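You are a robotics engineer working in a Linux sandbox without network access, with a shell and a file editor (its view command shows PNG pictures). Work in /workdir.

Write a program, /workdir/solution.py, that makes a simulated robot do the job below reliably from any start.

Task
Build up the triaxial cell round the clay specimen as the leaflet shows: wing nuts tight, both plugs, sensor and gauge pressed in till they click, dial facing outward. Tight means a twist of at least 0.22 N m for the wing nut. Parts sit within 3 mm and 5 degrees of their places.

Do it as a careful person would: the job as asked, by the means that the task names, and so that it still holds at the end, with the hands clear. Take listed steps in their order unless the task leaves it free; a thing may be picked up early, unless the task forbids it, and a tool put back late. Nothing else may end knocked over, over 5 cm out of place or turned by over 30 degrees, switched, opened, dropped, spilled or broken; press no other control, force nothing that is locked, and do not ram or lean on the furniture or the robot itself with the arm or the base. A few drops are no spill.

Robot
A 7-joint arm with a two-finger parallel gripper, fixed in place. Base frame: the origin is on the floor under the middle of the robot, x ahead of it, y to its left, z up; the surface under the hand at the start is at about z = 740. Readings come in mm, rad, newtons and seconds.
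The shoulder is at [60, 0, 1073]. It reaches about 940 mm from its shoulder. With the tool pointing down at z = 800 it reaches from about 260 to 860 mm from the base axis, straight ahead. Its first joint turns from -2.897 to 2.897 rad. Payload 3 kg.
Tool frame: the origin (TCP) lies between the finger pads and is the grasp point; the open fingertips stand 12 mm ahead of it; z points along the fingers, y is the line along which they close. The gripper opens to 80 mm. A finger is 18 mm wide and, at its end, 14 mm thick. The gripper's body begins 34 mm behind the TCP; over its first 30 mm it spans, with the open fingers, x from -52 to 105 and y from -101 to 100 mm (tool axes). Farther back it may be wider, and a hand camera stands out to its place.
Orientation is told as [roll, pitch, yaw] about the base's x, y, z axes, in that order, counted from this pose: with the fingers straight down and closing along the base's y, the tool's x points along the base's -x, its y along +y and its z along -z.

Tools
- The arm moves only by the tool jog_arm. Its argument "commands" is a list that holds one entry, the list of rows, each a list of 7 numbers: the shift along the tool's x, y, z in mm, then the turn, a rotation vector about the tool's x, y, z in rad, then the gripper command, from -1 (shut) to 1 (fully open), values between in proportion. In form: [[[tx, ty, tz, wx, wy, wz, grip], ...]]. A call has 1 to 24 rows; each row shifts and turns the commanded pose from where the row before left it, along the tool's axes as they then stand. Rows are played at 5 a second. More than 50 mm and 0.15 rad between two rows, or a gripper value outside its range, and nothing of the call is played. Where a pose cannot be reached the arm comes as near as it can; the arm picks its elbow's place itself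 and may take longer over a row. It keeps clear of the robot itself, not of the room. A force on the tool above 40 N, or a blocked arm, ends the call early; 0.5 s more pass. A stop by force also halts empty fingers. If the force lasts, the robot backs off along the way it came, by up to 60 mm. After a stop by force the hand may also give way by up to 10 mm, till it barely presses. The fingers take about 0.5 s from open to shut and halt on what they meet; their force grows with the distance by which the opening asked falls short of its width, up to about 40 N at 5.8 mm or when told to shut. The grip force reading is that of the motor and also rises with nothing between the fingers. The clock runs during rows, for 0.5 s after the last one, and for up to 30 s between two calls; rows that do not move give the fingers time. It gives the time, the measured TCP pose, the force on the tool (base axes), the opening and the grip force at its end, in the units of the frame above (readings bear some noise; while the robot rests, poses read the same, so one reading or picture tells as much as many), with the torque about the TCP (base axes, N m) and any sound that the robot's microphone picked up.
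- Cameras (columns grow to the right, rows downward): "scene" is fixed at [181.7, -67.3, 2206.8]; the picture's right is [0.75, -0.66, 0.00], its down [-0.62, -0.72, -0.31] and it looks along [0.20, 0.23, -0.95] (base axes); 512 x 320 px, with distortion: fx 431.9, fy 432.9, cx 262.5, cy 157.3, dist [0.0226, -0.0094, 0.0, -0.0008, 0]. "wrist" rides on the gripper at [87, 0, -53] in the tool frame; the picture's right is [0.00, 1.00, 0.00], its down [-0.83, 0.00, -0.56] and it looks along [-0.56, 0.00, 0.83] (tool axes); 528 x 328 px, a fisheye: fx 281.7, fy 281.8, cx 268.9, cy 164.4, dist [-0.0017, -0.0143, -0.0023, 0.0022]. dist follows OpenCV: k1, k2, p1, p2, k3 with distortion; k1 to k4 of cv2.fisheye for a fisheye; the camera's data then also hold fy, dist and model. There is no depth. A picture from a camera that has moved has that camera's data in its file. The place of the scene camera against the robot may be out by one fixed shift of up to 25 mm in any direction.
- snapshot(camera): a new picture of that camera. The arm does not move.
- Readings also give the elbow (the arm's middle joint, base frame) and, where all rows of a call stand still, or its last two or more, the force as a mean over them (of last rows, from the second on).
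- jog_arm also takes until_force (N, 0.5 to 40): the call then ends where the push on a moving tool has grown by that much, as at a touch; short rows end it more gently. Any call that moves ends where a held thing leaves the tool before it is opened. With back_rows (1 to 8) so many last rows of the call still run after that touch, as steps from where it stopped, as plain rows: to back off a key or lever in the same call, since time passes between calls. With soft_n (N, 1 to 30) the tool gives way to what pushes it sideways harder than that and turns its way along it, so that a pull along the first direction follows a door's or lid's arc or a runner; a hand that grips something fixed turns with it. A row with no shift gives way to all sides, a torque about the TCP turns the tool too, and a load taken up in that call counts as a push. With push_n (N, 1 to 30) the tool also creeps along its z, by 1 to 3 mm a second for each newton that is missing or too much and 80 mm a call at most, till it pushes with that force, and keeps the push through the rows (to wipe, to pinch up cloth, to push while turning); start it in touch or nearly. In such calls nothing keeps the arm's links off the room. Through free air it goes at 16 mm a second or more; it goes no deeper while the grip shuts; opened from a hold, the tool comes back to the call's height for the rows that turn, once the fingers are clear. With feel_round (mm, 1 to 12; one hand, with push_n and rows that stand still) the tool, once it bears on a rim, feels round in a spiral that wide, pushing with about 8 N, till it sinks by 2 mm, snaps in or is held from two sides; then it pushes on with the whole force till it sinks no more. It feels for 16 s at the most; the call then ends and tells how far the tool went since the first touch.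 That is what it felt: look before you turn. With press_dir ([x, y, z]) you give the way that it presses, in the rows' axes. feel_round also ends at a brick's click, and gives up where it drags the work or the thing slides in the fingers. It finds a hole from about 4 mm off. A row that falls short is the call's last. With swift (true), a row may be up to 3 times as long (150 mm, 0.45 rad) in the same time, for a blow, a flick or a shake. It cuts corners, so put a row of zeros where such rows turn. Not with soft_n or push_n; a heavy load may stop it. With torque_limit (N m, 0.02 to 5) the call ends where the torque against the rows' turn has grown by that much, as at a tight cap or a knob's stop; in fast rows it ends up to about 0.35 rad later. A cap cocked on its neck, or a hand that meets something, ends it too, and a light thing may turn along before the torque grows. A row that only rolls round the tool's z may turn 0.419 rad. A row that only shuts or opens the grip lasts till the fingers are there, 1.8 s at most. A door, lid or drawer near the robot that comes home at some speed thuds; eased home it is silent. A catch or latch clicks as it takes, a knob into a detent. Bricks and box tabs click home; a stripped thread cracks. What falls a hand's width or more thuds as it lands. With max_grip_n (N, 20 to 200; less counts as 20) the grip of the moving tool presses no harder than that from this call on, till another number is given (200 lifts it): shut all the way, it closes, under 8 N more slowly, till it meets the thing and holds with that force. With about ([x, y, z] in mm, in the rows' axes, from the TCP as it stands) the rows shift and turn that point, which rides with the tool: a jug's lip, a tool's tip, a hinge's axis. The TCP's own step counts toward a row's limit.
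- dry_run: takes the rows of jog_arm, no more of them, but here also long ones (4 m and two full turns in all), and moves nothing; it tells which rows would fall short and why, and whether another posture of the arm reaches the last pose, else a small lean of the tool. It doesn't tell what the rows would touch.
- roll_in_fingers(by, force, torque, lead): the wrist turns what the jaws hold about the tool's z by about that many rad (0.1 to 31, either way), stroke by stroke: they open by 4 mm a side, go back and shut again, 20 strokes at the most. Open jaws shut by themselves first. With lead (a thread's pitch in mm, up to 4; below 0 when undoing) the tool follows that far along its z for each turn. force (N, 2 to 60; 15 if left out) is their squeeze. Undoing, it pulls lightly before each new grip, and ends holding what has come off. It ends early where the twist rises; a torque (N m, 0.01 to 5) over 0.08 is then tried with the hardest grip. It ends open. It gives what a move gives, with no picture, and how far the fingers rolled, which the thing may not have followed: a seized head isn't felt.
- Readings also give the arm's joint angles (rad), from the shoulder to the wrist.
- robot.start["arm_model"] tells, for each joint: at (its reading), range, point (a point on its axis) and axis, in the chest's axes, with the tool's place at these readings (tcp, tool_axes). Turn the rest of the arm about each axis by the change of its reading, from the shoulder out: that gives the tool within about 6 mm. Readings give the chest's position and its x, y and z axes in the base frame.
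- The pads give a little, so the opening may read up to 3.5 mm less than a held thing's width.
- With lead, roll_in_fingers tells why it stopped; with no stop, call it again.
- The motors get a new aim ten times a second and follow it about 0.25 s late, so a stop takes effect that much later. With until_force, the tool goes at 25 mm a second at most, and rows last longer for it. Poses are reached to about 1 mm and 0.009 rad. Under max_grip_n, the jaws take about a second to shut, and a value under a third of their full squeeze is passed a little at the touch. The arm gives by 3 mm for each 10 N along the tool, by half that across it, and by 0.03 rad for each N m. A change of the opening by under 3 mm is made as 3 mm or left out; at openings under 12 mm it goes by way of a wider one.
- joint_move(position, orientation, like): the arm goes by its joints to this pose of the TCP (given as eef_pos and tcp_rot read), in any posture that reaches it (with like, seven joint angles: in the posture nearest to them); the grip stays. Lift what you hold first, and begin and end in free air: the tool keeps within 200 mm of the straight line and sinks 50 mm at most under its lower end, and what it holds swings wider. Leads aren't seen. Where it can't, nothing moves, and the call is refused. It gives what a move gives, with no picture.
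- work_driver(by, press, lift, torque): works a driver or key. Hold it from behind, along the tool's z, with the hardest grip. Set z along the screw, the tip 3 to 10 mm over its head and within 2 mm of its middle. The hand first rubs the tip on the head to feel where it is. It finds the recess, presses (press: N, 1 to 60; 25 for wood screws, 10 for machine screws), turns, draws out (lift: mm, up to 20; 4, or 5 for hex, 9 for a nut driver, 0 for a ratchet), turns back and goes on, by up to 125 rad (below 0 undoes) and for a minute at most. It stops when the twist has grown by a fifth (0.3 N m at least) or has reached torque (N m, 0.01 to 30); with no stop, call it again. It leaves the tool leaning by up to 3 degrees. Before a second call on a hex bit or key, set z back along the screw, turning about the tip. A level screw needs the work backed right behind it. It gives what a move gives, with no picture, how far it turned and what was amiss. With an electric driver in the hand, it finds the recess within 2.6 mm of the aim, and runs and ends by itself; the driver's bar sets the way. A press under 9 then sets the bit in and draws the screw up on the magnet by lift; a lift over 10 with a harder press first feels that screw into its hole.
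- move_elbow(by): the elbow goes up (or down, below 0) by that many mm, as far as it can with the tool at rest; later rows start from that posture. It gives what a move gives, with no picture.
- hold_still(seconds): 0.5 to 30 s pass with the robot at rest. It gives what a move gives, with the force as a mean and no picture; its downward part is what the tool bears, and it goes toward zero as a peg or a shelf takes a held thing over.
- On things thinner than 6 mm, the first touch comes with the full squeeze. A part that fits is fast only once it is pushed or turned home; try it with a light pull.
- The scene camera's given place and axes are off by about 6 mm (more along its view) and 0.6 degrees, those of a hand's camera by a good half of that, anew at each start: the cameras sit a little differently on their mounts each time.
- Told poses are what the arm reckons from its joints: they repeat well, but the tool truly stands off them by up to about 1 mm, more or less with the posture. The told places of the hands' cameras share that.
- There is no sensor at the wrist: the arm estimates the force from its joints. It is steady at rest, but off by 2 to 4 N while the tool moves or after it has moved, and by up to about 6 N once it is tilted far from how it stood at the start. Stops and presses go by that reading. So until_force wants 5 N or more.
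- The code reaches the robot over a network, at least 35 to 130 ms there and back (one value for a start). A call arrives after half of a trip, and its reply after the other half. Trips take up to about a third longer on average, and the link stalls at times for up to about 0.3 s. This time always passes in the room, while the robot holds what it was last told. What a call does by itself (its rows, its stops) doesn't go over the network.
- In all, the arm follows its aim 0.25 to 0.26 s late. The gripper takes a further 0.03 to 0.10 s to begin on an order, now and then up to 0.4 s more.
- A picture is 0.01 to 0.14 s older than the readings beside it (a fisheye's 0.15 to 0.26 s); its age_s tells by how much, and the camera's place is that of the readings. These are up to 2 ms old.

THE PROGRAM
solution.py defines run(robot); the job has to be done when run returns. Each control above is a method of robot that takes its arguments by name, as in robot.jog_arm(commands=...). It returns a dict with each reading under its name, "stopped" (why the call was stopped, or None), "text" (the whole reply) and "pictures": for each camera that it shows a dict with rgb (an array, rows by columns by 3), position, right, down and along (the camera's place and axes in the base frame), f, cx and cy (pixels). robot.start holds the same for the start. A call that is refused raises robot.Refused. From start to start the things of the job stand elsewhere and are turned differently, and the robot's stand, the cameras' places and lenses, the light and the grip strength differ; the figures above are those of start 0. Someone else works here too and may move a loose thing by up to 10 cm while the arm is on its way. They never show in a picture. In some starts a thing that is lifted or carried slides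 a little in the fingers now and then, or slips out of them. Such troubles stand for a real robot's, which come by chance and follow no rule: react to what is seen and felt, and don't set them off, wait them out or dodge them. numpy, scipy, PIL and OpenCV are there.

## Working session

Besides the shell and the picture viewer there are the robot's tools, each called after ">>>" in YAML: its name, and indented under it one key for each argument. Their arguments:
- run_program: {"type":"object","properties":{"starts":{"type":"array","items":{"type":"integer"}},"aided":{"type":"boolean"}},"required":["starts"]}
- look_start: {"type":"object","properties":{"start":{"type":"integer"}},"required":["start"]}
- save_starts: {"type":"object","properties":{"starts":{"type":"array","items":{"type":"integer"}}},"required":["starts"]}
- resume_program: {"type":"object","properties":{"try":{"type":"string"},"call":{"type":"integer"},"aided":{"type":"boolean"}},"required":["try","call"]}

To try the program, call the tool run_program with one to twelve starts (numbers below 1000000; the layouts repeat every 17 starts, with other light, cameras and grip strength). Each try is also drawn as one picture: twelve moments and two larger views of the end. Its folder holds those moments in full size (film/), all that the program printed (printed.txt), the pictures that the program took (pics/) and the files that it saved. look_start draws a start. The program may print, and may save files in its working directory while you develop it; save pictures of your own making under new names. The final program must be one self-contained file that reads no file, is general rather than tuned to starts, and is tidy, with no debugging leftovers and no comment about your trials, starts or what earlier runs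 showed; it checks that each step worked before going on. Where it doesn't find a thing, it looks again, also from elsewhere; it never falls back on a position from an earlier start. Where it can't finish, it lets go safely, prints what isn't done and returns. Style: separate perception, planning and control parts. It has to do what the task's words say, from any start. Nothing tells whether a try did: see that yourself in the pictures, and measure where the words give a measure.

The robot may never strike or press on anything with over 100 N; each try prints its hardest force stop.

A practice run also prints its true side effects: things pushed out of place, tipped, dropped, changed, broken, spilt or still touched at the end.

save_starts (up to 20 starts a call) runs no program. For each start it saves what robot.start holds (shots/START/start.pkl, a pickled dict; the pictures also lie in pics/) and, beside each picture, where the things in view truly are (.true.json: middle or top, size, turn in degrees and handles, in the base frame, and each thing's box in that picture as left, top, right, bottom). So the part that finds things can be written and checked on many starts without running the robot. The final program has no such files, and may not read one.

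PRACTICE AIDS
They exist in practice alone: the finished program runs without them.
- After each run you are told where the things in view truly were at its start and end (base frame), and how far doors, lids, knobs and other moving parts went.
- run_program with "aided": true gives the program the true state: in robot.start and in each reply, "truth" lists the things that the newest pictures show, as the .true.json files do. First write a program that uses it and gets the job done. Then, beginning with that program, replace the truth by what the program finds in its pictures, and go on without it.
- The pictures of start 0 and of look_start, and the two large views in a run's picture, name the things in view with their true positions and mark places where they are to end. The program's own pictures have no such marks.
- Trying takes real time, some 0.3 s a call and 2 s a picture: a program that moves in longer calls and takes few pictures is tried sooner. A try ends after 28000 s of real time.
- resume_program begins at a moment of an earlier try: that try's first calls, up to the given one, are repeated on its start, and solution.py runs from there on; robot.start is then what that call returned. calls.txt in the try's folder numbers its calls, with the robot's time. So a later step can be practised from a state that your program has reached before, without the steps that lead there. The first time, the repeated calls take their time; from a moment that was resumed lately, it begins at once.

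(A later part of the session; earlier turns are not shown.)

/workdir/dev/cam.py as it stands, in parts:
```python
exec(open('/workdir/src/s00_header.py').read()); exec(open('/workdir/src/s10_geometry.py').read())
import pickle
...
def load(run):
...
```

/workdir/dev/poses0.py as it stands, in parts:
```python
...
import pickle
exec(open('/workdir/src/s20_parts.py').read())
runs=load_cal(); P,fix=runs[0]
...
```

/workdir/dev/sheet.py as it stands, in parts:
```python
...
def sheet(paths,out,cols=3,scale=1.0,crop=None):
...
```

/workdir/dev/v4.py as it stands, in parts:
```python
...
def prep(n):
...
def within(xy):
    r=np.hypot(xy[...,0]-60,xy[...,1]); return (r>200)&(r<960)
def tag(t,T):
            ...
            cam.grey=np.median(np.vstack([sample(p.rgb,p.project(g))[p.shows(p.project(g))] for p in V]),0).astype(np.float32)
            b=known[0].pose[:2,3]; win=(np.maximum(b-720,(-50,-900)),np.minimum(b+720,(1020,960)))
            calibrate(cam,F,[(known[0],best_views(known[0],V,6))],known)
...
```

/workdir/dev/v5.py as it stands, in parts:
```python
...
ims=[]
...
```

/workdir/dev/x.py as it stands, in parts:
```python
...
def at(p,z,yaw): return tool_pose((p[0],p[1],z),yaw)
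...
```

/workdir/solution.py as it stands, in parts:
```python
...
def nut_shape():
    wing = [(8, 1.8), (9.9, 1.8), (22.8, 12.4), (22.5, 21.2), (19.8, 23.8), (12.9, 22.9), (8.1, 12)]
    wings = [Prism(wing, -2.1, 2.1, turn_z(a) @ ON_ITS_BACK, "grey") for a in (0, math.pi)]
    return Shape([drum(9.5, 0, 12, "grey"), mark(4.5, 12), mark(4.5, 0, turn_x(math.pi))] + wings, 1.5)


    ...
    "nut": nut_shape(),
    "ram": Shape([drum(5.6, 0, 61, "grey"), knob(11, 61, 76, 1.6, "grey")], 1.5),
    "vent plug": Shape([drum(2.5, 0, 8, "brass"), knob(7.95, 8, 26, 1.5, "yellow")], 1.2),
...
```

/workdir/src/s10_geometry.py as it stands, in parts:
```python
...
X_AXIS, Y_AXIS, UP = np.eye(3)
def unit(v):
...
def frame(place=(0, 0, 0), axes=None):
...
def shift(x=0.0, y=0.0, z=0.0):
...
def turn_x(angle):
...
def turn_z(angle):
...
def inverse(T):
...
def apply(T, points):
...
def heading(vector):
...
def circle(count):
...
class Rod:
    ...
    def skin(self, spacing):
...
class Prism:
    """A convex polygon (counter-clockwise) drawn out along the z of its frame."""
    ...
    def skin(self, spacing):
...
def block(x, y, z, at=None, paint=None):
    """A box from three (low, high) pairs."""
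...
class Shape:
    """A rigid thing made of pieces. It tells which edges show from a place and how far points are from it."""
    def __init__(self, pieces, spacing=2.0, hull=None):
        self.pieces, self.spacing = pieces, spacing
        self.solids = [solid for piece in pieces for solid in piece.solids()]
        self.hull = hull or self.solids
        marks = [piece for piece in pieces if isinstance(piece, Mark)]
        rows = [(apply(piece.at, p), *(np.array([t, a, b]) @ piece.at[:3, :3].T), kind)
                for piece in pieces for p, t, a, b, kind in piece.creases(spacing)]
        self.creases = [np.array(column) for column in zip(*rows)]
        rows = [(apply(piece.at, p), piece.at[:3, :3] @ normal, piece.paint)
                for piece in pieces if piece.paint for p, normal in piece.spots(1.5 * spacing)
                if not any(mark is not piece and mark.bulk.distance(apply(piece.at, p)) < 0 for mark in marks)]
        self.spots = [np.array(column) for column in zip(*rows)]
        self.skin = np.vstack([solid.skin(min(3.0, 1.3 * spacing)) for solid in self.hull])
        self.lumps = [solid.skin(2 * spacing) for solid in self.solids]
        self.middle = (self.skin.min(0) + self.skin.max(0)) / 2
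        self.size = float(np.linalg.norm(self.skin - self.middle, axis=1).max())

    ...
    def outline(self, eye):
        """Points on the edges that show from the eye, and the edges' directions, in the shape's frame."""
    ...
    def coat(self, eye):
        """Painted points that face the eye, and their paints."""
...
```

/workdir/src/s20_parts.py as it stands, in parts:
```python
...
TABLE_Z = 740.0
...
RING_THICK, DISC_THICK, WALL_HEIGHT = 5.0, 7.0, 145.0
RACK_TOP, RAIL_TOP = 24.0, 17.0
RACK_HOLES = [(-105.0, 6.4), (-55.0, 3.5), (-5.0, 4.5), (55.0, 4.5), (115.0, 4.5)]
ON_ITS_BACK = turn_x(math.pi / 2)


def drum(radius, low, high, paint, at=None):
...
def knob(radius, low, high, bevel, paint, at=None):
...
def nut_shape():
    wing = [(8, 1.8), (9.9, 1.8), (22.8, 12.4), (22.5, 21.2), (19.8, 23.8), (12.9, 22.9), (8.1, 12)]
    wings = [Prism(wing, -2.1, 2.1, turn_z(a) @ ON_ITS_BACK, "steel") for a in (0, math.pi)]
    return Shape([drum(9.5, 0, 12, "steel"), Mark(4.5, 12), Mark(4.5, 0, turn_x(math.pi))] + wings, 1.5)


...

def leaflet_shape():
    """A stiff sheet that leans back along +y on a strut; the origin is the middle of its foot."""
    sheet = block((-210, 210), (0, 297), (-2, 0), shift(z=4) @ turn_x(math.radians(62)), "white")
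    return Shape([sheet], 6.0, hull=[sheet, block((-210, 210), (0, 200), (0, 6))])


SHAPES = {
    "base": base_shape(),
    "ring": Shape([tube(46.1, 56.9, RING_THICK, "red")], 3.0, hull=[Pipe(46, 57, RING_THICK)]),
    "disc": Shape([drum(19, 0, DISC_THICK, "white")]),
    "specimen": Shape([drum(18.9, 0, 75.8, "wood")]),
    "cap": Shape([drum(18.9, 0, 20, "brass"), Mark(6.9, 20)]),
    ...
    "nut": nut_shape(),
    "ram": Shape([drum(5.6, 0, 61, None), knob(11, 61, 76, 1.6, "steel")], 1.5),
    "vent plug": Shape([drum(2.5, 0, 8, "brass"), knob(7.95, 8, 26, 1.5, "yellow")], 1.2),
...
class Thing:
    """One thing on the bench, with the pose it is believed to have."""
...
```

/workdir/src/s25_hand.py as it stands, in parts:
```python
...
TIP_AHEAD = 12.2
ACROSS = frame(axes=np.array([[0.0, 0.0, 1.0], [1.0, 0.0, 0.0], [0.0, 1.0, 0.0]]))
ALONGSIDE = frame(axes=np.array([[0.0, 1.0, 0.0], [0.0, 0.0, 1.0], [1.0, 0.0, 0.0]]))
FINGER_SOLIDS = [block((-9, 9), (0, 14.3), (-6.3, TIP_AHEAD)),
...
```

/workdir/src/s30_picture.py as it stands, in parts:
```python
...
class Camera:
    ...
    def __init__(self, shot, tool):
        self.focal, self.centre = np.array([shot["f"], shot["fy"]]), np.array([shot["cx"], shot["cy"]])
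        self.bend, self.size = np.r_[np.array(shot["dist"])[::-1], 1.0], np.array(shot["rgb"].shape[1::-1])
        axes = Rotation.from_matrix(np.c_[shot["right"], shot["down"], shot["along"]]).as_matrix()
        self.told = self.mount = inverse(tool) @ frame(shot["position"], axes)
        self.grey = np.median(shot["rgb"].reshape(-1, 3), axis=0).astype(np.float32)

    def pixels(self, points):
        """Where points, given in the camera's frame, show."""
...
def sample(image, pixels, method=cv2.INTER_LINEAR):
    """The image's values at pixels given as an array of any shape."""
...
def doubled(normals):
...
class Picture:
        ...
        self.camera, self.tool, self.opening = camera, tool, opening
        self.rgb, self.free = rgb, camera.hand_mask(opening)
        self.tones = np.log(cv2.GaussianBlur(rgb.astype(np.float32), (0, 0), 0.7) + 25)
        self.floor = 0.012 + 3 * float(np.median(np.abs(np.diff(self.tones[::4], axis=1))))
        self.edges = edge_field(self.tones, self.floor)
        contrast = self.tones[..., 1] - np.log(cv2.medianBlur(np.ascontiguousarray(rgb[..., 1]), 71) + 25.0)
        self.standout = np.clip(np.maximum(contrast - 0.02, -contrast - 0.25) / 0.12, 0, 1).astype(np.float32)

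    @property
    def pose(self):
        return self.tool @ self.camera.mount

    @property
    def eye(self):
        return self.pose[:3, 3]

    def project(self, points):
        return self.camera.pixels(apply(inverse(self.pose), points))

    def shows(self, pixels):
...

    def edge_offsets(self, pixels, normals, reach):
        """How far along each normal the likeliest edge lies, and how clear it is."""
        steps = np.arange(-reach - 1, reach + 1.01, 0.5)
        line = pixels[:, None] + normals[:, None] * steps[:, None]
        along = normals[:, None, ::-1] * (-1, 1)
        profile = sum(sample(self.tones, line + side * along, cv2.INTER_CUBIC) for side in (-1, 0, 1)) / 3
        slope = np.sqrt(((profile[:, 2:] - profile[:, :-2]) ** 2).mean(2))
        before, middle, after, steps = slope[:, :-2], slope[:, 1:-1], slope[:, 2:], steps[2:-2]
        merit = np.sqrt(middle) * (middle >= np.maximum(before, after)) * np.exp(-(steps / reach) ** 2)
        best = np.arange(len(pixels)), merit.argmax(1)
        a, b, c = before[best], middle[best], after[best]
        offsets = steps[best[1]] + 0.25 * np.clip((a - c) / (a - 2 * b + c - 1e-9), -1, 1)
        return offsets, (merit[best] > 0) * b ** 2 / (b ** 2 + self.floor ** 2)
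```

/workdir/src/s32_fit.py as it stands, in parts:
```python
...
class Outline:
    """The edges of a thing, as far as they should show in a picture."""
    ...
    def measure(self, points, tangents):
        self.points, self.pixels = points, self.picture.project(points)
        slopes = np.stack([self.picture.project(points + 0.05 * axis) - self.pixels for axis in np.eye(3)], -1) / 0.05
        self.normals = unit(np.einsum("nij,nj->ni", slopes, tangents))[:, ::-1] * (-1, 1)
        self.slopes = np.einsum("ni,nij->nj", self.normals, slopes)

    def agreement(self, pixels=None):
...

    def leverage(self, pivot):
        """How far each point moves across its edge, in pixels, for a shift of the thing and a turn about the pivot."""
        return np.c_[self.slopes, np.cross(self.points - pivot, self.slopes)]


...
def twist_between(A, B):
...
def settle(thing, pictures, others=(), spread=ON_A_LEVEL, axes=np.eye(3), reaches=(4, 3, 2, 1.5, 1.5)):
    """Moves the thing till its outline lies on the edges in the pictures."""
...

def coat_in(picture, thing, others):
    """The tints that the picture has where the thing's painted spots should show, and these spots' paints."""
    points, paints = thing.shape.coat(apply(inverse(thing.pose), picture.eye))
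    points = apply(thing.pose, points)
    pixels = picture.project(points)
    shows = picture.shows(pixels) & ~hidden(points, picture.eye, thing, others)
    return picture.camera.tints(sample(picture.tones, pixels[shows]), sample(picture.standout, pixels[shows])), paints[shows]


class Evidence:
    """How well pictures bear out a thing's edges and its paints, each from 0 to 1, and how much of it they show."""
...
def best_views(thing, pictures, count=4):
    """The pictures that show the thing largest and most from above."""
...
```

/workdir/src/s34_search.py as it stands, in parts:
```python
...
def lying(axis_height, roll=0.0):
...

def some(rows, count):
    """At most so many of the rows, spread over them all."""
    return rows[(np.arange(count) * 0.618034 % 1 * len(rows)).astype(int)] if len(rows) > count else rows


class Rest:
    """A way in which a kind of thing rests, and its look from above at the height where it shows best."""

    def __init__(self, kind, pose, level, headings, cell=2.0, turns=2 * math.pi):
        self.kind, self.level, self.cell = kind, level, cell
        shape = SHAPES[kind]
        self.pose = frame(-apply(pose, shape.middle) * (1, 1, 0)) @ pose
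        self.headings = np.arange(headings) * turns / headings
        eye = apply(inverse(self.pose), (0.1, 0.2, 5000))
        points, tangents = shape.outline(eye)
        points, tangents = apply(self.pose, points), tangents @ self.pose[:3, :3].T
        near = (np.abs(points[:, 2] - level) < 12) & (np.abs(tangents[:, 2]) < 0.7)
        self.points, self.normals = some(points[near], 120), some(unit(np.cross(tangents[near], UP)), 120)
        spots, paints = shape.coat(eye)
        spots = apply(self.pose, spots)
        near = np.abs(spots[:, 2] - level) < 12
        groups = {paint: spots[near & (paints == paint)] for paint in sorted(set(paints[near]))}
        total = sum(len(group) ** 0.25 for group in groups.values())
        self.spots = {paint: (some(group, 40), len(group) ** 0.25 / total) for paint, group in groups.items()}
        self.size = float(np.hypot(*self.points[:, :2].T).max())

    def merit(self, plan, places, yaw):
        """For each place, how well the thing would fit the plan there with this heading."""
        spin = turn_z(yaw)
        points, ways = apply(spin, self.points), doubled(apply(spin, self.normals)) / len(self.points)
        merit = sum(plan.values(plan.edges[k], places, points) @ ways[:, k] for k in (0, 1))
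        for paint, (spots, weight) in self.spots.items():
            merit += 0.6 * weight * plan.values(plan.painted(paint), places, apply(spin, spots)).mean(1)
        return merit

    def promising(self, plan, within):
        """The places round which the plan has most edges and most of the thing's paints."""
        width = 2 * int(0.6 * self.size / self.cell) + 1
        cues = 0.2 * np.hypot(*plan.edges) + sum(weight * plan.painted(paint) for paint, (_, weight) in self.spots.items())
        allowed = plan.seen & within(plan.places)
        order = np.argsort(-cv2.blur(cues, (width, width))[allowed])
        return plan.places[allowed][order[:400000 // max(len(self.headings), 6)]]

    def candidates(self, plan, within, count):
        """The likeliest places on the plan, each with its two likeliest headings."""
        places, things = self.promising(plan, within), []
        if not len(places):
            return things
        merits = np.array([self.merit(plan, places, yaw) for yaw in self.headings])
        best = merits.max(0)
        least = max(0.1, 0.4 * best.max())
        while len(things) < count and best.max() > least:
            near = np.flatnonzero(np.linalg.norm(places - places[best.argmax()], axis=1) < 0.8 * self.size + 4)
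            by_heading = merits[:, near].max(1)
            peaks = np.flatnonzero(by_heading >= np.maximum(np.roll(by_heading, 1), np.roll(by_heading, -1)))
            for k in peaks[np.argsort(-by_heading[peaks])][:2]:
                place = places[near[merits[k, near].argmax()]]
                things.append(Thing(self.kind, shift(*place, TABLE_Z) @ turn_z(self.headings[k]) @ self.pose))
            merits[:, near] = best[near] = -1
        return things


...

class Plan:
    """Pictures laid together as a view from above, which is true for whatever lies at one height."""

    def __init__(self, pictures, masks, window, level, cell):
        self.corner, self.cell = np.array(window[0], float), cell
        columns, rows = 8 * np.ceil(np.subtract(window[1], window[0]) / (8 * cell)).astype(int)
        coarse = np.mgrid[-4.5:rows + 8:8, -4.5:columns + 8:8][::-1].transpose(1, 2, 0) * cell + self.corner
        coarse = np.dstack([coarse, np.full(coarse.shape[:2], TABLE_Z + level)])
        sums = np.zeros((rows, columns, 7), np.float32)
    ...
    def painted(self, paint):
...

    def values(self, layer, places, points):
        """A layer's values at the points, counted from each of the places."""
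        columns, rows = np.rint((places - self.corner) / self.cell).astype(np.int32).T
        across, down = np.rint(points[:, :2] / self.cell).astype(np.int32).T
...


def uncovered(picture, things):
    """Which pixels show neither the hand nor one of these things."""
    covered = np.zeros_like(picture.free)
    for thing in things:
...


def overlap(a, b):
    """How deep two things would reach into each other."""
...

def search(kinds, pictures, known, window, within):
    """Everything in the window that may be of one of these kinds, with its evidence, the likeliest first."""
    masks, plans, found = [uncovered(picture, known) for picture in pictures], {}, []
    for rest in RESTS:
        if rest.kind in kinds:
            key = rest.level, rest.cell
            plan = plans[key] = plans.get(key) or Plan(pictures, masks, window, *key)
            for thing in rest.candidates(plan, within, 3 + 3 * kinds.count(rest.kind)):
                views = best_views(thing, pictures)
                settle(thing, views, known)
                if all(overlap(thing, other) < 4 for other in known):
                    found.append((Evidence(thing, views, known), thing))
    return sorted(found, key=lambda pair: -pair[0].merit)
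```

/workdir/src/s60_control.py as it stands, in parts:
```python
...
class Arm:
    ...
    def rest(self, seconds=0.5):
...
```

```bash
cd /workdir && python3 dev/v5.py 52 55 59 65
```

```text
(no output)
```

View /workdir/dev/a.png

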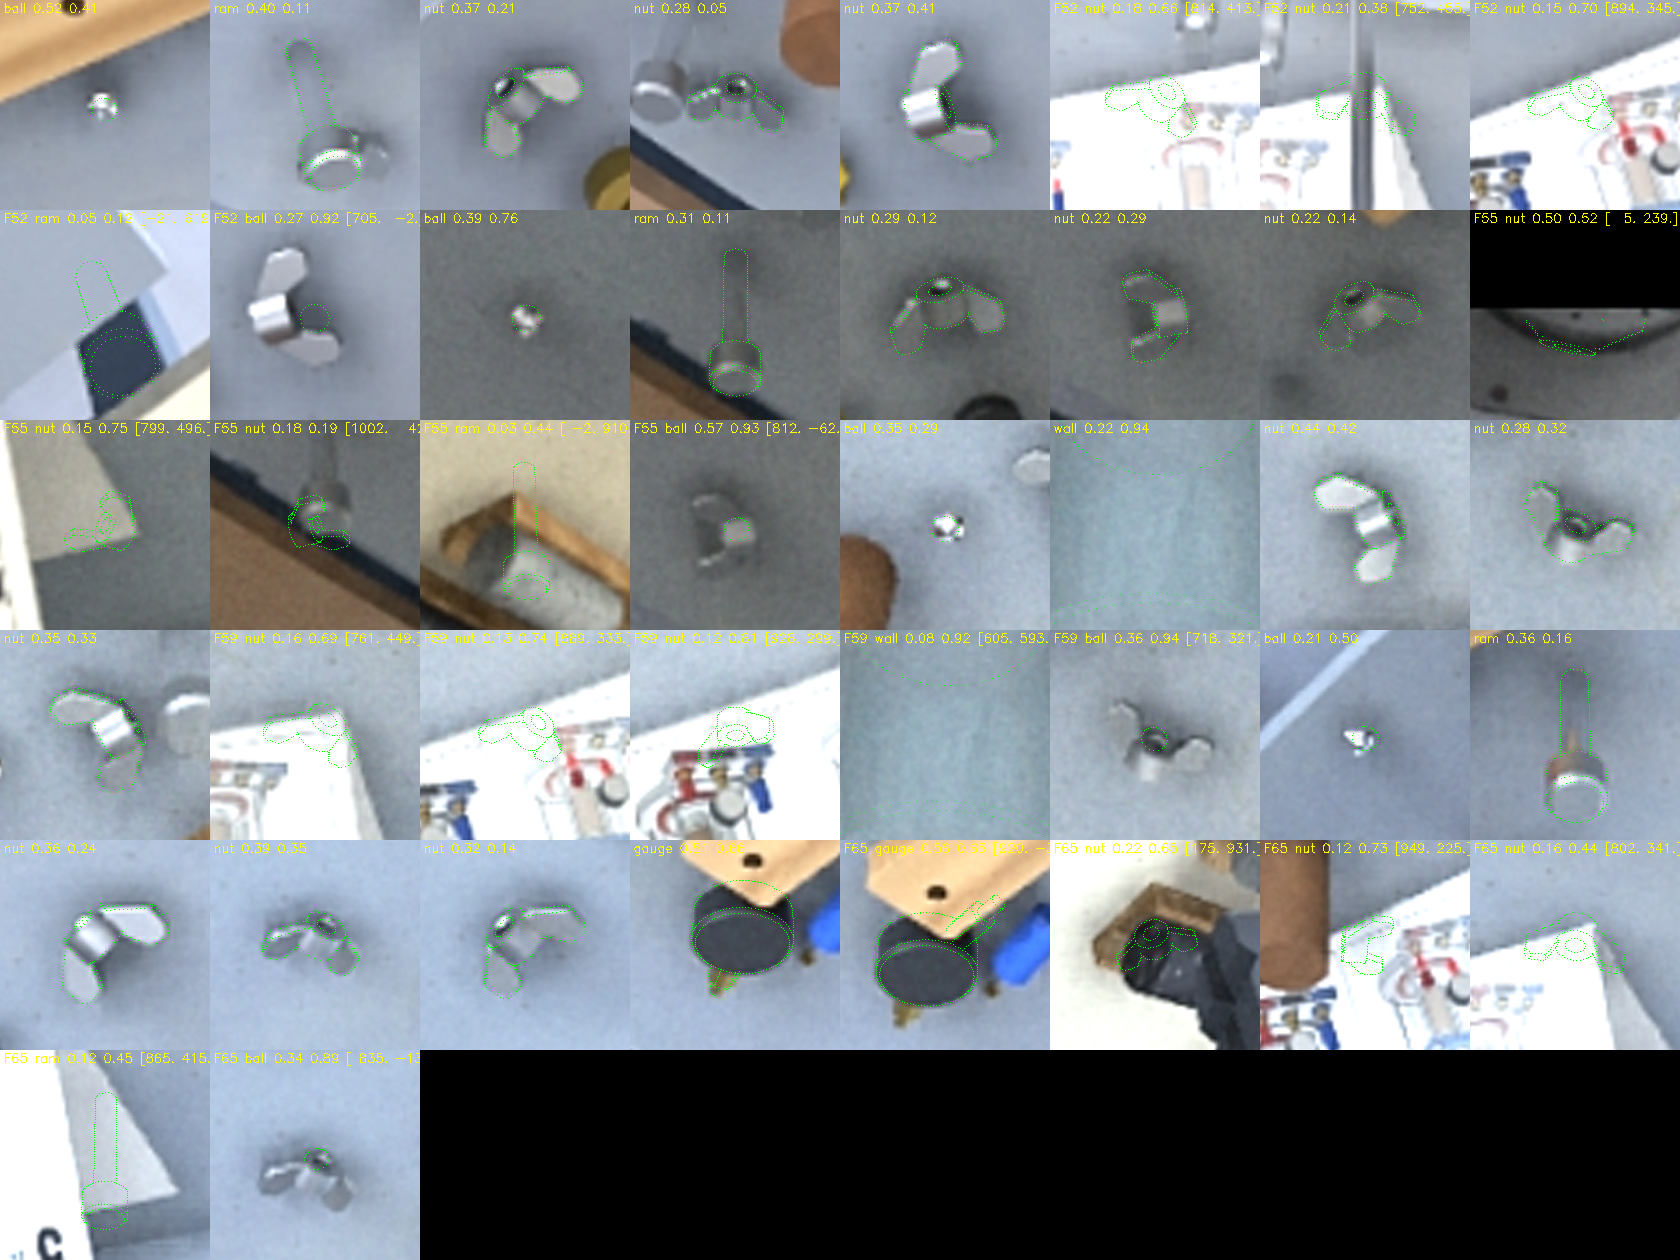

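```bash
cd /workdir && cat > dev/v6.py <<'E'
__name__='x'; exec(open('/workdir/dev/v4.py').read())
ims=[]
for n in map(int,sys.argv[1:]):
    cam,V,F,T=prep(n); L,cam.mount,cam.grey=pickle.load(open(f'/workdir/dev/found{n}.pkl','rb')); K=[Thing(*x) for x in L]
    t=[t for t in K if t.kind=='leaflet'][0]; v=best_views(t,V,6); p0=t.pose.copy()
    im=np.clip(v[0].rgb[:,:,::-1]*1.0,0,255).astype(np.uint8).copy()
    for u,w in Outline(v[0],t).pixels: cv2.circle(im,(int(u+.5),int(w+.5)),1,(0,160,0),-1)
    ims.append(im)
    e0=Evidence(t,v).edges; settle(t,v,(),np.array([30,30,10,.2,.2,1]),reaches=(12,8,6,4,3,2,2)); 
    print(n,p0[:2,3],round(math.degrees(heading(p0[:,0])),1),round(e0,2),round(Evidence(t,v).edges,2),twist_between(np.eye(4),inverse(p0)@t.pose)*[1,1,1,57.3,57.3,57.3])
sheet(ims[:6],'/workdir/dev/a.png',3)
E
python3 dev/v6.py 52 55 59 65 53 63 51 58 60 67
```

```text
52 [ 92.88 809.93] 45.0 0.62 0.63 [-4.49  3.33 -2.95 16.67 -0.03  0.03]
55 [873.05 237.98] -34.3 0.56 0.9 [-8.16 -0.79 -1.1  -1.32 -0.14 -0.37]
59 [ 68.89 854.62] 44.9 0.61 0.6 [-1.6   5.22 -4.93  9.24  0.    0.05]
65 [ 50.92 625.39] 45.1 0.59 0.6 [ 0.34  3.43 -3.66  0.36  0.64  0.34]
53 [815.18 171.43] -45.9 0.87 0.93 [ 0.5   0.4  -0.67 -1.74 -0.18 -0.08]
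63 [ 663.62 -566.54] -75.0 0.53 0.92 [-7.36 -0.23 -0.16 -1.92 -0.17 -0.25]
51 [828.52 219.22] -38.3 0.83 0.87 [ 0.29 -0.22 -0.18 -1.59 -0.1  -0.05]
58 [837.19 243.06] -46.0 0.92 0.93 [ 0.58 -0.01 -0.48 -1.1  -0.2  -0.16]
60 [833.49 337.39] -51.2 0.87 0.91 [-0.03  0.16 -0.48 -1.98 -0.14 -0.13]
67 [ 762.35 -386.66] -84.4 0.93 0.94 [ 0.43 -0.54  0.41 -1.55 -0.29 -0.22]
```

View /workdir/dev/a.png

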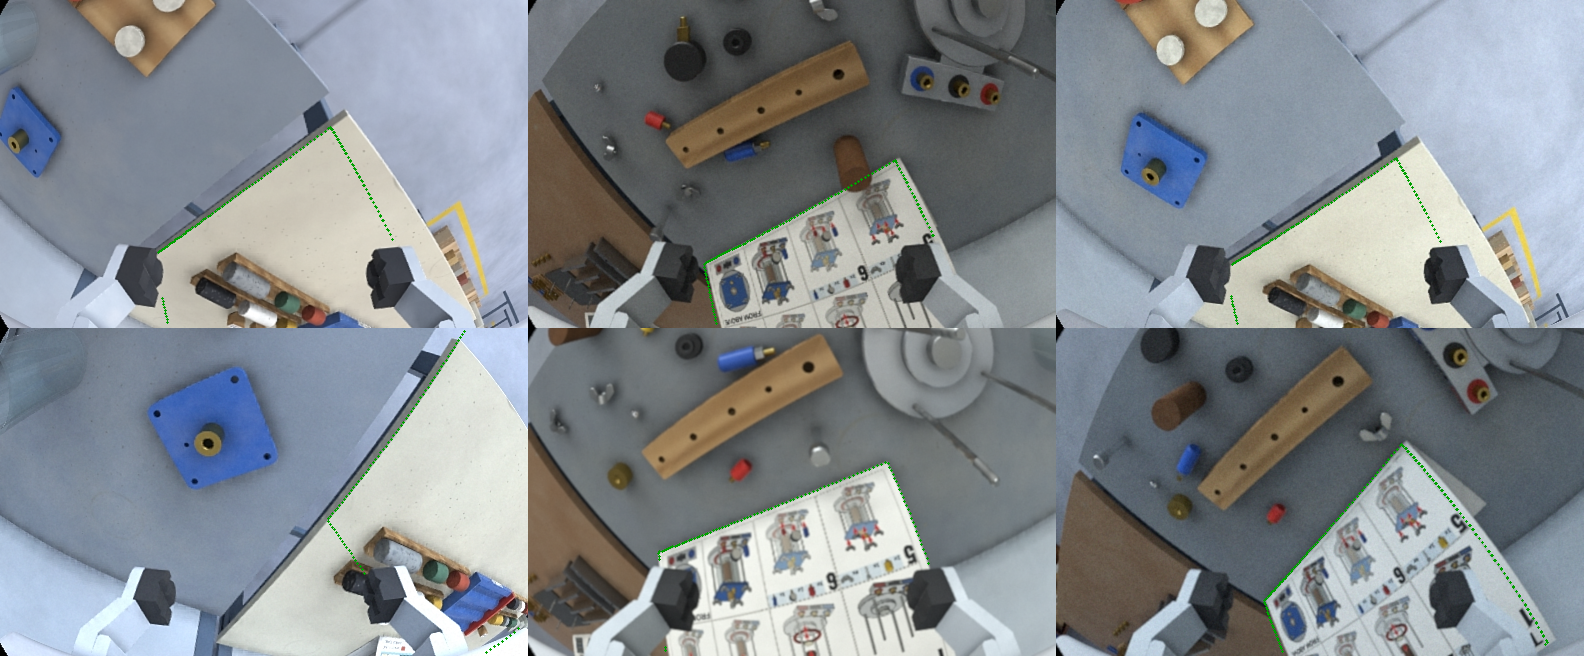

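```bash
cd /workdir && python3 - <<'E'
s=open('src/s34_search.py').read()
i=s.index('def some('); j=s.index('LEVEL = ')
s=s[:i]+'''class Rest:
    """A way in which a kind of thing rests, and its look from above at the height where it shows best."""

    def __init__(self, kind, pose, level, headings=1, cell=2.4, turns=2 * math.pi):
        self.kind, self.level, self.cell = kind, level, cell
        shape = SHAPES[kind]
        self.pose = frame(-apply(pose, shape.middle) * (1, 1, 0)) @ pose
        self.headings = np.arange(headings) * turns / headings
        eye = apply(inverse(self.pose), (0.1, 0.2, 5000))
        points, tangents = shape.outline(eye)
        points, tangents = apply(self.pose, points), tangents @ self.pose[:3, :3].T
        near = (np.abs(points[:, 2] - level) < 5 * cell) & (np.abs(tangents[:, 2]) < 0.9)
        self.points, self.normals = points[near], unit(np.cross(tangents[near], UP))
        spots, paints = shape.coat(eye)
        spots = apply(self.pose, spots)
        near = np.abs(spots[:, 2] - level) < 5 * cell
        self.spots = {paint: spots[near & (paints == paint)] for paint in sorted(set(paints[near]))}
        self.size = float(np.hypot(*self.points[:, :2].T).max())

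    def kernel(self, points, weights):
        half = int(self.size / self.cell) + 2
        kernel = np.zeros((2 * half + 1, 2 * half + 1), np.float32)
        cells = np.clip(np.rint(points[:, :2] / self.cell).astype(int) + half, 0, 2 * half)
        np.add.at(kernel, (cells[:, 1], cells[:, 0]), weights)
        return kernel

    def merit(self, plan, yaw):
        """For each cell of the plan, how well the thing would fit there with this heading."""
        spin = turn_z(yaw)
        points, ways = apply(spin, self.points), doubled(apply(spin, self.normals)) / len(self.points)
        layers = [(plan.edges[k], self.kernel(points, ways[:, k])) for k in (0, 1)]
        total = sum(len(spots) ** 0.25 for spots in self.spots.values())
        layers += [(plan.painted(paint), self.kernel(apply(spin, spots), 0.5 * len(spots) ** -0.75 / total))
                   for paint, spots in self.spots.items()]
        return sum(cv2.filter2D(layer, -1, kernel, borderType=cv2.BORDER_CONSTANT) for layer, kernel in layers)

    def candidates(self, plan, within, count):
        """The likeliest places on the plan, each with its likeliest headings."""
        allowed, things = plan.seen & within(plan.places), []
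        places, merits = plan.places[allowed], np.array([self.merit(plan, yaw)[allowed] for yaw in self.headings])
        best = merits.max(0)
        least = max(0.05, 0.3 * best.max(initial=0))
        for _ in range(count):
            if best.max(initial=0) < least:
                break
            near = np.flatnonzero(np.linalg.norm(places - places[best.argmax()], axis=1) < 0.8 * self.size + 4)
            by_heading = merits[:, near].max(1)
            peaks = np.flatnonzero(by_heading >= np.maximum(np.roll(by_heading, 1), np.roll(by_heading, -1)))
            for k in peaks[np.argsort(-by_heading[peaks])][:3]:
                place = places[near[merits[k, near].argmax()]]
                if by_heading[k] > max(least, 0.6 * by_heading.max()):
                    things.append(Thing(self.kind, shift(*place, TABLE_Z) @ turn_z(self.headings[k]) @ self.pose))
            merits[:, near] = best[near] = -1
        return things


LEVEL = np.eye(4)
RESTS = [Rest("base", LEVEL, 22, 72, 4.5), Rest("leaflet", LEVEL, 6, 90, 7.0), Rest("head", LEVEL, 22, 12, 4.5, math.pi / 2),
         Rest("tray", LEVEL, 6, 60, 4.5), Rest("rack", LEVEL, 22, 40, 4.5, math.pi),
         Rest("ring", shift(z=RAIL_TOP), 22), Rest("ring", LEVEL, 6), Rest("disc", shift(z=RAIL_TOP), 22), Rest("disc", LEVEL, 6),
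         Rest("wall", LEVEL, WALL_HEIGHT), Rest("wall", LEVEL, 0), Rest("specimen", LEVEL, 75), Rest("cap", LEVEL, 22),
         Rest("gauge", lying(11), 22, 20), Rest("gauge", lying(11, math.pi), 22, 20), Rest("holder", LEVEL, 12),
         Rest("sensor", lying(11), 12, 20), Rest("red plug", lying(9.5), 12, 12), Rest("vent plug", lying(8), 12, 12),
         Rest("nut", lying(9.5), 12, 24), Rest("ram", LEVEL, 75), Rest("ball", shift(z=7), 12)]


'''+s[s.index('class Plan:'):]
i=s.index('    def values('); j=s.index('def uncovered')
s=s[:i].rstrip()+'\n\n\n'+s[j:]
s=s.replace("3 + 3 * kinds.count(rest.kind)","2 + 2 * kinds.count(rest.kind)")
s=s.replace("settle(thing, views, known)","settle(thing, views, known, reaches=(1.6 * rest.cell, rest.cell + 0.6, 2, 1.5))")
open('src/s34_search.py','w').write(s)
s=open('src/s20_parts.py').read()
i=s.index('def leaflet_shape'); j=s.index('SHAPES = ')
s=s[:i]+'''def leaflet_shape():
    """A card that stands like a tent and faces -y; the origin is the middle of its front foot."""
    sheet = block((-210, 210), (0, 297), (-2, 0), shift(z=3.6) @ turn_x(math.radians(60.3)), "white")
    return Shape([sheet], 6.0, hull=[Prism([(0, 0), (300, 0), (148, 263), (-1, 4)], -210, 210, ACROSS)])


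'''+s[j:]
s=s.replace('ON_ITS_BACK = turn_x(math.pi / 2)','ON_ITS_BACK = turn_x(math.pi / 2)\nACROSS = frame(axes=np.array([[0.0, 0.0, 1.0], [1.0, 0.0, 0.0], [0.0, 1.0, 0.0]]))')
s=s.replace('turn_z(a) @ ON_ITS_BACK, "steel")','turn_z(a) @ ON_ITS_BACK, "grey")').replace('drum(9.5, 0, 12, "steel")','drum(9.5, 0, 12, "grey")').replace('knob(11, 61, 76, 1.6, "steel")','knob(11, 61, 76, 1.6, "grey")')
open('src/s20_parts.py','w').write(s)
s=open('src/s25_hand.py').read()
s=s.replace('ACROSS = frame(axes=np.array([[0.0, 0.0, 1.0], [1.0, 0.0, 0.0], [0.0, 1.0, 0.0]]))\n','')
open('src/s25_hand.py','w').write(s)
s=open('src/s10_geometry.py').read()
s=s.replace("self.lumps = [solid.skin(2 * spacing) for solid in self.solids]","self.lumps = [solid.skin(2 * spacing) for solid in self.hull]")
open('src/s10_geometry.py','w').write(s)
s=open('dev/v4.py').read()
s=s.replace("b=known[0].pose[:2,3]; win=(np.maximum(b-720,(-50,-900)),np.minimum(b+720,(1020,960)))","b=known[0].pose[:2,3]; win=(np.maximum(b-680,(-30,-900)),np.minimum(b+680,(1000,940)))").replace("(r>200)&(r<960)","(r>255)&(r<960)")
open('dev/v4.py','w').write(s)
E
cat > dev/both.sh <<'E'
export OMP_NUM_THREADS=1 OPENBLAS_NUM_THREADS=1; (python3 $1 51 52 53 54 55 56 57 58 > dev/o1.txt 2>&1 &  python3 $1 59 60 61 62 63 65 66 67 > dev/o2.txt 2>&1; wait); cat dev/o1.txt dev/o2.txt
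E
bash dev/both.sh dev/v4.py | sed 's/disc 8. disc 8. //; s/ring [0-9]* //g; s/tray [0-9]*//g; s/rack [0-9]* //g; s/head [0-9]* //'
```

```text
51 15.7 base 58  leaf 78  () cap 76 spec 71 hold 68 red  47 gaug 44XXX vent 43 sens 38 (gaug 42 red  31 vent 29 sens 22) nut 46 nut 25 nut 21XXX wall 20 nut 18XXX (nut 18) ram 37  ball 57XXX (ball 40)
52 16.4 base 63   leaf 45 (leaf 29 ) disc 91 cap 83 disc 80 spec 75 hold 72 gaug 53 sens 44 vent 43 red  29 (gaug 46 disc 41 red  27 vent 21) nut 45 nut 34 wall 26 nut 21XXX nut 20XXX (nut 19) ram 38  ball 33 (ball 32)
53 18.0 base 61  leaf 84  (leaf 42 ) disc 91 disc 90 spec 76 hold 69 gaug 66 cap 62 red  41 sens 41 vent 36 (gaug 61 disc 52 vent 31 red  30 sens 25) nut 48 nut 30 nut 28 wall 24 nut 22XXX (nut 19) ram 31  ball 47 (ball 37)
54 18.0 base 56   head 41XXX leaf 26 ( leaf 20) hold 67 spec 64 cap 64 gaug 46 sens 43 vent 42 red  41 (gaug 40 red  37 sens 31 vent 22) nut 50 nut 42 nut 39 nut 25 wall 24 (nut 25) ram 16XXX  ball 53 
55 17.5 base 51  leaf 81  () disc 90 disc 81 cap 75 spec 70 hold 63 gaug 54 red  45 vent 39 sens 32 (gaug 41 red  25 vent 22 sens 20) nut 40 nut 23XXX wall 17 nut 15XXX nut 14XXX (nut 13) ram 29  ball 33 
56 17.7 base 63  head 44XXX  leaf 42 ( leaf 25) disc 91 disc 84 spec 71 cap 67 hold 63 gaug 62 red  39 sens 39 vent 35XXX (disc 47 gaug 41 sens 30 red  25 vent 20) nut 53 nut 48 wall 27 nut 27 nut 26XXX (nut 23) ram -1XXX  ball 38 (ball 36)
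57 17.2 base 62  leaf 42  (leaf 28 ) disc 90 disc 89 spec 81 cap 78 hold 65 gaug 62 red  46 sens 43 vent 39 (disc 45 gaug 45 red  37 vent 33 sens 29) nut 46 nut 41 nut 33 wall 27 nut 22XXX (nut 21) ram 42  ball 32XXX (ball 20)
58 18.1 base 50  leaf 82  () spec 73 cap 71 hold 53 gaug 49 red  38 sens 38 vent 33 (gaug 33 red  26 sens 26) nut 47 nut 37 nut 37 nut 34 wall 18  ram 34  ball 51 
59 16.1 base 59   leaf 22 ( leaf 16) cap 79 spec 78 sens 45 red  44 vent 43 hold 41 gaug 30 (vent 32 sens 32 red  28 gaug 26) nut 42 nut 33 nut 29 nut 19XXX wall 6XXX (nut 15 wall 4) ram 32  ball 26XXX (ball 17)
60 16.6 base 57   leaf 27 ( leaf 15) cap 82 spec 72 hold 66 gaug 59 vent 48 sens 43 red  34XXX (gaug 43 sens 28 vent 27 red  25) nut 53 nut 50 nut 43 wall 28 nut 24 (nut 23) ram 4XXX  ball 51 
61 17.9 base 59  leaf 83  () cap 74 spec 66 hold 66 gaug 56 sens 44 red  39 vent 23 (gaug 41 red  28 sens 27 vent 18) nut 49 nut 47 nut 44 nut 26 wall 16 (nut 21) ram 30  ball 22 (ball 13)
62 18.1 base 59  leaf 84  () cap 74 spec 70 hold 63 vent 46 red  41 sens 41 gaug 36 (disc 47 gaug 32 red  29 sens 21) nut 48 nut 41 nut 31 nut 20XXX wall 18 (nut 19) ram 29  ball 53 
63 17.6 base 47  leaf 46  (leaf 24 ) spec 65 hold 59 cap 55 gaug 53 red  37 vent 33 sens 27 (disc 46 gaug 40 vent 31 red  27 sens 23) nut 44 nut 39 nut 37 nut 32 wall 11 (nut 19) ram 20  ball 54 
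65 18.5 base 62  leaf 48  ( leaf 26) cap 78 spec 74 hold 71 gaug 48 vent 43 sens 41 red  33 (disc 46 gaug 39 vent 25 sens 24 red  17) nut 35 nut 32 wall 23 nut 20 nut 20XXX (nut 14) ram 33  ball 31XXX (ball 26)
66 17.1 base 50  leaf 80  () cap 73 hold 61 spec 60 gaug 43 sens 36 red  34 vent 23 (gaug 39 sens 23 vent 15) nut 49 nut 33 nut 33 nut 25 wall 14 (nut 13) ram 14XXX  ball 49 
67 18.5 base 59  leaf 83  () spec 78 cap 72 hold 68 gaug 60 red  42 sens 42 vent 37 (disc 45 gaug 40 sens 29 red  28) nut 46 nut 44 nut 35 nut 30 wall 25 (nut 24) ram 26 (ram 16) ball 70 
```

```bash
cd /workdir && python3 - <<'E'
s=open('src/s30_picture.py').read()
s=s.replace('''    @property
    def pose(self):
        return self.tool @ self.camera.mount
''','''        self.softened = {}

    @property
    def pose(self):
        return self.tool @ self.camera.mount
''').replace('''.astype(np.float32)

        self.softened''','''.astype(np.float32)
        self.softened''')
s=s.replace('''    def edge_offsets(''','''    def grain(self, point):
        """How many millimetres a pixel spans at the point."""
        return float(np.linalg.norm(self.eye - point) / self.camera.focal[0])

    def soft_edges(self, pixels):
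        """The edges, spread over about so many pixels."""
        width = max(1, round(2 * pixels)) / 2
        if width not in self.softened:
            self.softened[width] = cv2.GaussianBlur(self.edges * self.free[..., None], (0, 0), width)
        return self.softened[width]

    def slopes(self, points):
        """How the pixels of the points move as the points move along x, y and z."""
        return np.stack([self.project(points + 0.05 * axis) - self.project(points) for axis in np.eye(3)], -1) / 0.05

    def edge_offsets(''')
s=s.replace("return np.stack([self.project(points + 0.05 * axis) - self.project(points) for axis in np.eye(3)], -1) / 0.05",
"""pixels = self.project(points[:, None] + 0.05 * np.eye(4, 3))
        return np.swapaxes(pixels[:, :3] - pixels[:, 3:], 1, 2) / 0.05""")
open('src/s30_picture.py','w').write(s)

s=open('src/s32_fit.py').read()
s=s.replace('''        slopes = np.stack([self.picture.project(points + 0.05 * axis) - self.pixels for axis in np.eye(3)], -1) / 0.05
        self.normals = unit(np.einsum("nij,nj->ni", slopes, tangents))[:, ::-1] * (-1, 1)
        self.slopes = np.einsum("ni,nij->nj", self.normals, slopes)
''','''        self.flow = self.picture.slopes(points)
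        self.normals = unit(np.einsum("nij,nj->ni", self.flow, tangents))[:, ::-1] * (-1, 1)
        self.slopes = np.einsum("ni,nij->nj", self.normals, self.flow)
''')
s=s.replace('''    def leverage(''','''    def comb(self, shifts, blur):
        """The summed agreement for each of many small shifts of the thing, with the edges blurred by so many mm."""
        if not len(self.points):
            return np.zeros(len(shifts))
        every = slice(None, None, 1 + len(self.points) // 150)
        edges = self.picture.soft_edges(blur / self.picture.grain(self.points.mean(0)))
        pixels = self.pixels[every] + np.einsum("nij,mj->mni", self.flow[every], shifts)
        return (sample(edges, pixels) * doubled(self.normals[every])).sum(-1).mean(1) * len(self.points)

    def leverage(''')
s=s.replace('''def coat_in(''','''def comb(thing, pictures, others, turns, span, step, keep=1):
    """Tries the thing at all shifts within the span and at all these turns. Gives the best few, as new things."""
    steps = np.arange(-round(span / step), round(span / step) + 1) * step
    shifts = np.array([(x, y, 0) for x in steps for y in steps])
    trials, merits = [], []
    for angle in turns:
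        trial = Thing(thing.kind, frame(thing.middle) @ turn_z(angle) @ frame(-thing.middle) @ thing.pose)
        outlines = [Outline(picture, trial, [other for other in others if other is not thing]) for picture in pictures]
        merit = sum(outline.comb(shifts, 0.7 * step) for outline in outlines) / (20 + sum(len(o.points) for o in outlines))
        trial.pose = frame(shifts[merit.argmax()]) @ trial.pose
        trials.append(trial)
        merits.append(merit.max())
    merits = np.array(merits)
    peaks = np.flatnonzero(merits >= np.maximum(np.roll(merits, 1), np.roll(merits, -1)))
    return [trials[k] for k in peaks[np.argsort(-merits[peaks])][:keep]]


def coat_in(''')
open('src/s32_fit.py','w').write(s)

s=open('src/s34_search.py').read()
s=s.replace("def __init__(self, kind, pose, level, headings=1, cell=2.4, turns=2 * math.pi):\n        self.kind, self.level, self.cell = kind, level, cell","def __init__(self, kind, pose, level, headings=1, turns=1, cell=2.4):\n        self.kind, self.level, self.cell = kind, level, cell")
s=s.replace("self.headings = np.arange(headings) * turns / headings","""self.headings = np.arange(headings) * 2 * math.pi / headings
        self.turns = np.arange(turns) * 2 * math.pi / turns if turns >= headings else np.linspace(-1, 1, turns) * math.pi / headings""")
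i=s.index('    def candidates('); j=s.index('class Plan:')
s=s[:i]+'''    def candidates(self, plan, within, count):
        """The thing at its likeliest places on the plan."""
        allowed, things = plan.seen & within(plan.places), []
        places, merits = plan.places[allowed], np.array([self.merit(plan, yaw)[allowed] for yaw in self.headings])
        best = merits.max(0)
        least = max(0.03, 0.3 * best.max(initial=0))
        while len(things) < count and best.max(initial=0) > least:
            k = best.argmax()
            things.append(Thing(self.kind, shift(*places[k], TABLE_Z) @ turn_z(self.headings[merits[:, k].argmax()]) @ self.pose))
            best[np.linalg.norm(places - places[k], axis=1) < self.size + 4] = -1
        return things


LEVEL = np.eye(4)
RESTS = [Rest("base", LEVEL, 22, 60, 5, 4.5), Rest("leaflet", LEVEL, 6, 72, 7, 7.0), Rest("head", LEVEL, 22, 7, 48, 4.5),
         Rest("tray", LEVEL, 6, 48, 5, 4.5), Rest("rack", LEVEL, 22, 60, 5, 4.5),
         Rest("ring", shift(z=RAIL_TOP), 22), Rest("ring", LEVEL, 6), Rest("disc", shift(z=RAIL_TOP), 22), Rest("disc", LEVEL, 6),
         Rest("wall", LEVEL, WALL_HEIGHT), Rest("wall", LEVEL, 0), Rest("specimen", LEVEL, 75), Rest("cap", LEVEL, 22),
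         Rest("gauge", lying(11), 22, 12, 30), Rest("gauge", lying(11, math.pi), 22, 12, 30), Rest("holder", LEVEL, 12),
         Rest("sensor", lying(11), 12, 7, 24), Rest("red plug", lying(9.5), 12, 3, 18), Rest("vent plug", lying(8), 12, 3, 18),
         Rest("nut", lying(9.5), 12, 9, 24), Rest("ram", LEVEL, 75), Rest("ball", shift(z=7), 12)]


'''+s[j:]
i=s.index('def search(')
s=s[:i]+'''def search(kinds, pictures, known, window, within):
    """Everything in the window that may be of one of these kinds, with its evidence, the likeliest first."""
    masks, plans, found = [uncovered(picture, known) for picture in pictures], {}, []
    for rest in RESTS:
        if rest.kind in kinds:
            key = rest.level, rest.cell
            plan = plans[key] = plans.get(key) or Plan(pictures, masks, window, *key)
            for rough in rest.candidates(plan, within, 2 + 2 * kinds.count(rest.kind) + 4 * (len(rest.turns) < 9)):
                views = best_views(rough, pictures)
                span = 4 + min(0.5 * rest.size, 18) * (len(rest.turns) > 1)
                for thing in comb(rough, views[:3], known, rest.turns, span, 0.5 + 0.55 * rest.cell, 1 + len(rest.turns) // 12):
                    settle(thing, views, known, reaches=(rest.cell + 0.6, 2, 1.5))
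                    if all(overlap(thing, other) < 4 for other in known):
                        found.append((Evidence(thing, views, known), thing))
    return sorted(found, key=lambda pair: -pair[0].merit)
'''
s=s.replace('''                views = best_views(rough, pictures)
''','''                views = best_views(rough, pictures)
                if not views:
                    continue
''')
open('src/s34_search.py','w').write(s)
E
bash dev/both.sh dev/v4.py | sed 's/disc [89]. disc [89]. //; s/ring [0-9]* //g; s/tray [0-9]*//g; s/rack [0-9]* //g'
```

```text
51 28.4 base 58  leaf 78 head 72  (head 71 leaf 46 ring 38) cap 76 spec 71 hold 68 gaug 50 red  47 sens 38 vent 30XXX (gaug 38 red  31 vent 28 sens 22) nut 46 nut 32 nut 26 nut 24 wall 20 (nut 22) ram 37  ball 39XXX (ball 27)
52 29.2 base 63  head 64 leaf 50  (head 64 leaf 28 ) disc 91 cap 83 disc 80 spec 75 hold 72 gaug 58 red  51 sens 45 vent 43 (gaug 46 disc 44 vent 35 red  30) nut 45 nut 35 nut 34 nut 34 wall 26 (nut 33) ram 38  ball 35 (ball 26)
53 27.6 base 61  leaf 84 head 76  (head 74 leaf 45 ring 41) spec 76 hold 69 gaug 66 cap 62 sens 46 red  41 vent 37 (gaug 61 disc 49 vent 33 red  30 sens 29) nut 48 nut 30 nut 26 nut 25 wall 24 (nut 23) ram 31  ball 49 (ball 31)
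54 28.6 base 56  head 67  leaf 24 (head 67  leaf 22) hold 67 spec 64 cap 64 gaug 55 vent 43 sens 42 red  41 (red  41 gaug 40 vent 34 sens 31) nut 50 nut 42 nut 39 nut 26 wall 24 (nut 24) ram 17XXX (ram 12) ball 52 
55 28.0 base 51  leaf 81 head 62  (head 61 leaf 43 ring 33) cap 75 spec 70 hold 63 gaug 51 red  45 vent 39 sens 33 (gaug 41 red  27 sens 20) nut 47 nut 38 nut 28 nut 28 wall 17 (nut 22) ram 29  ball 54XXX (ball 31)
56 28.4 base 63  head 72 leaf 56  (head 70 ) spec 71 cap 67 hold 63 gaug 62 vent 40 red  39 sens 39 (disc 45 gaug 41 vent 35 sens 28 red  24) nut 53 nut 48 nut 30 wall 27 nut 26XXX (nut 26) ram 39  ball 38XXX (ball 37)
57 27.9 base 62  head 73 leaf 43  (head 72 leaf 42 ) spec 81 cap 79 hold 65 gaug 62 vent 48 red  46 sens 43 (red  46 gaug 46 disc 45 vent 35 sens 29) nut 44 nut 41 nut 41 nut 34 wall 27 (nut 29) ram 42  ball 31XXX (ball 25)
58 28.9 base 50  leaf 82 head 57  (head 56 leaf 45 ) spec 73 cap 71 hold 53 gaug 49 red  42 sens 38 vent 32 (gaug 42 vent 28 sens 26 red  26) nut 47 nut 37 nut 36 nut 36 wall 18 (nut 35) ram 34  ball 53 (ball 30)
59 28.5 base 59  head 71 leaf 48  (head 71 ring 39) cap 79 spec 78 sens 45 red  44 vent 44 hold 41 gaug 31 (sens 44 vent 32 red  28 gaug 23) nut 43 nut 42 nut 34 nut 34 wall 22 (nut 28) ram 32  ball 29XXX (ball 27)
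60 27.5 base 57  head 70  leaf 30 (head 69 leaf 26) cap 82 spec 72 hold 66 gaug 59 vent 48 red  44 sens 42 (gaug 48 disc 44 red  33 vent 33 sens 28) nut 53 nut 52 nut 50 nut 43 wall 28 (nut 24) ram 14XXX  ball 56XXX (ball 50)
61 28.7 base 59  leaf 83 head 68  (head 67 ring 36) cap 74 spec 66 hold 66 gaug 56 sens 44 red  39 vent 36 (gaug 42 red  28 sens 27) nut 49 nut 47 nut 44 nut 43 wall 16 (nut 27) ram 30 (ram 16) ball 26 (ball 24)
62 29.2 base 59  leaf 85 head 69  (head 68) cap 74 spec 70 hold 63 vent 46 sens 44 red  42 gaug 36 (disc 47 gaug 31 vent 30 red  29 sens 27) nut 48 nut 41 nut 30 nut 25XXX wall 18 (nut 22) ram 29 (ram 16) ball 53 
63 27.4 base 47  leaf 83 head 70  (head 68) spec 65 hold 59 cap 55 gaug 52 red  38 vent 35 sens 28 (disc 47 gaug 37 vent 31 red  27 sens 23) nut 44 nut 40 nut 37 nut 32 wall 11 (nut 27) ram 20 (ram 14) ball 54 (ball 38)
65 28.3 base 62  head 77  leaf 47 (head 76 leaf 32) cap 78 spec 74 hold 71 gaug 48 vent 45 sens 45 red  33 (disc 47 gaug 40 sens 28 vent 27 red  20) nut 38 nut 36 nut 35 nut 32 wall 23 (nut 32) ram 33  ball 30XXX (ball 19)
66 27.1 base 50  leaf 80 head 62  (head 61 leaf 46 ring 36) cap 73 hold 61 spec 59 gaug 48 sens 36 red  34 vent 30 (gaug 40 red  26 sens 23 vent 16) nut 49 nut 49 nut 34 nut 33 wall 14 (nut 27) ram 14XXX  ball 50 (ball 35)
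67 29.0 base 59  leaf 83 head 71  (head 69 ring 40) spec 78 cap 72 hold 68 gaug 54 red  42 sens 41 vent 39 (disc 50 gaug 48 vent 32 sens 28 red  28) nut 46 nut 44 nut 36 nut 32 wall 25 (nut 24) ram 26 (ram 17) ball 69 
```

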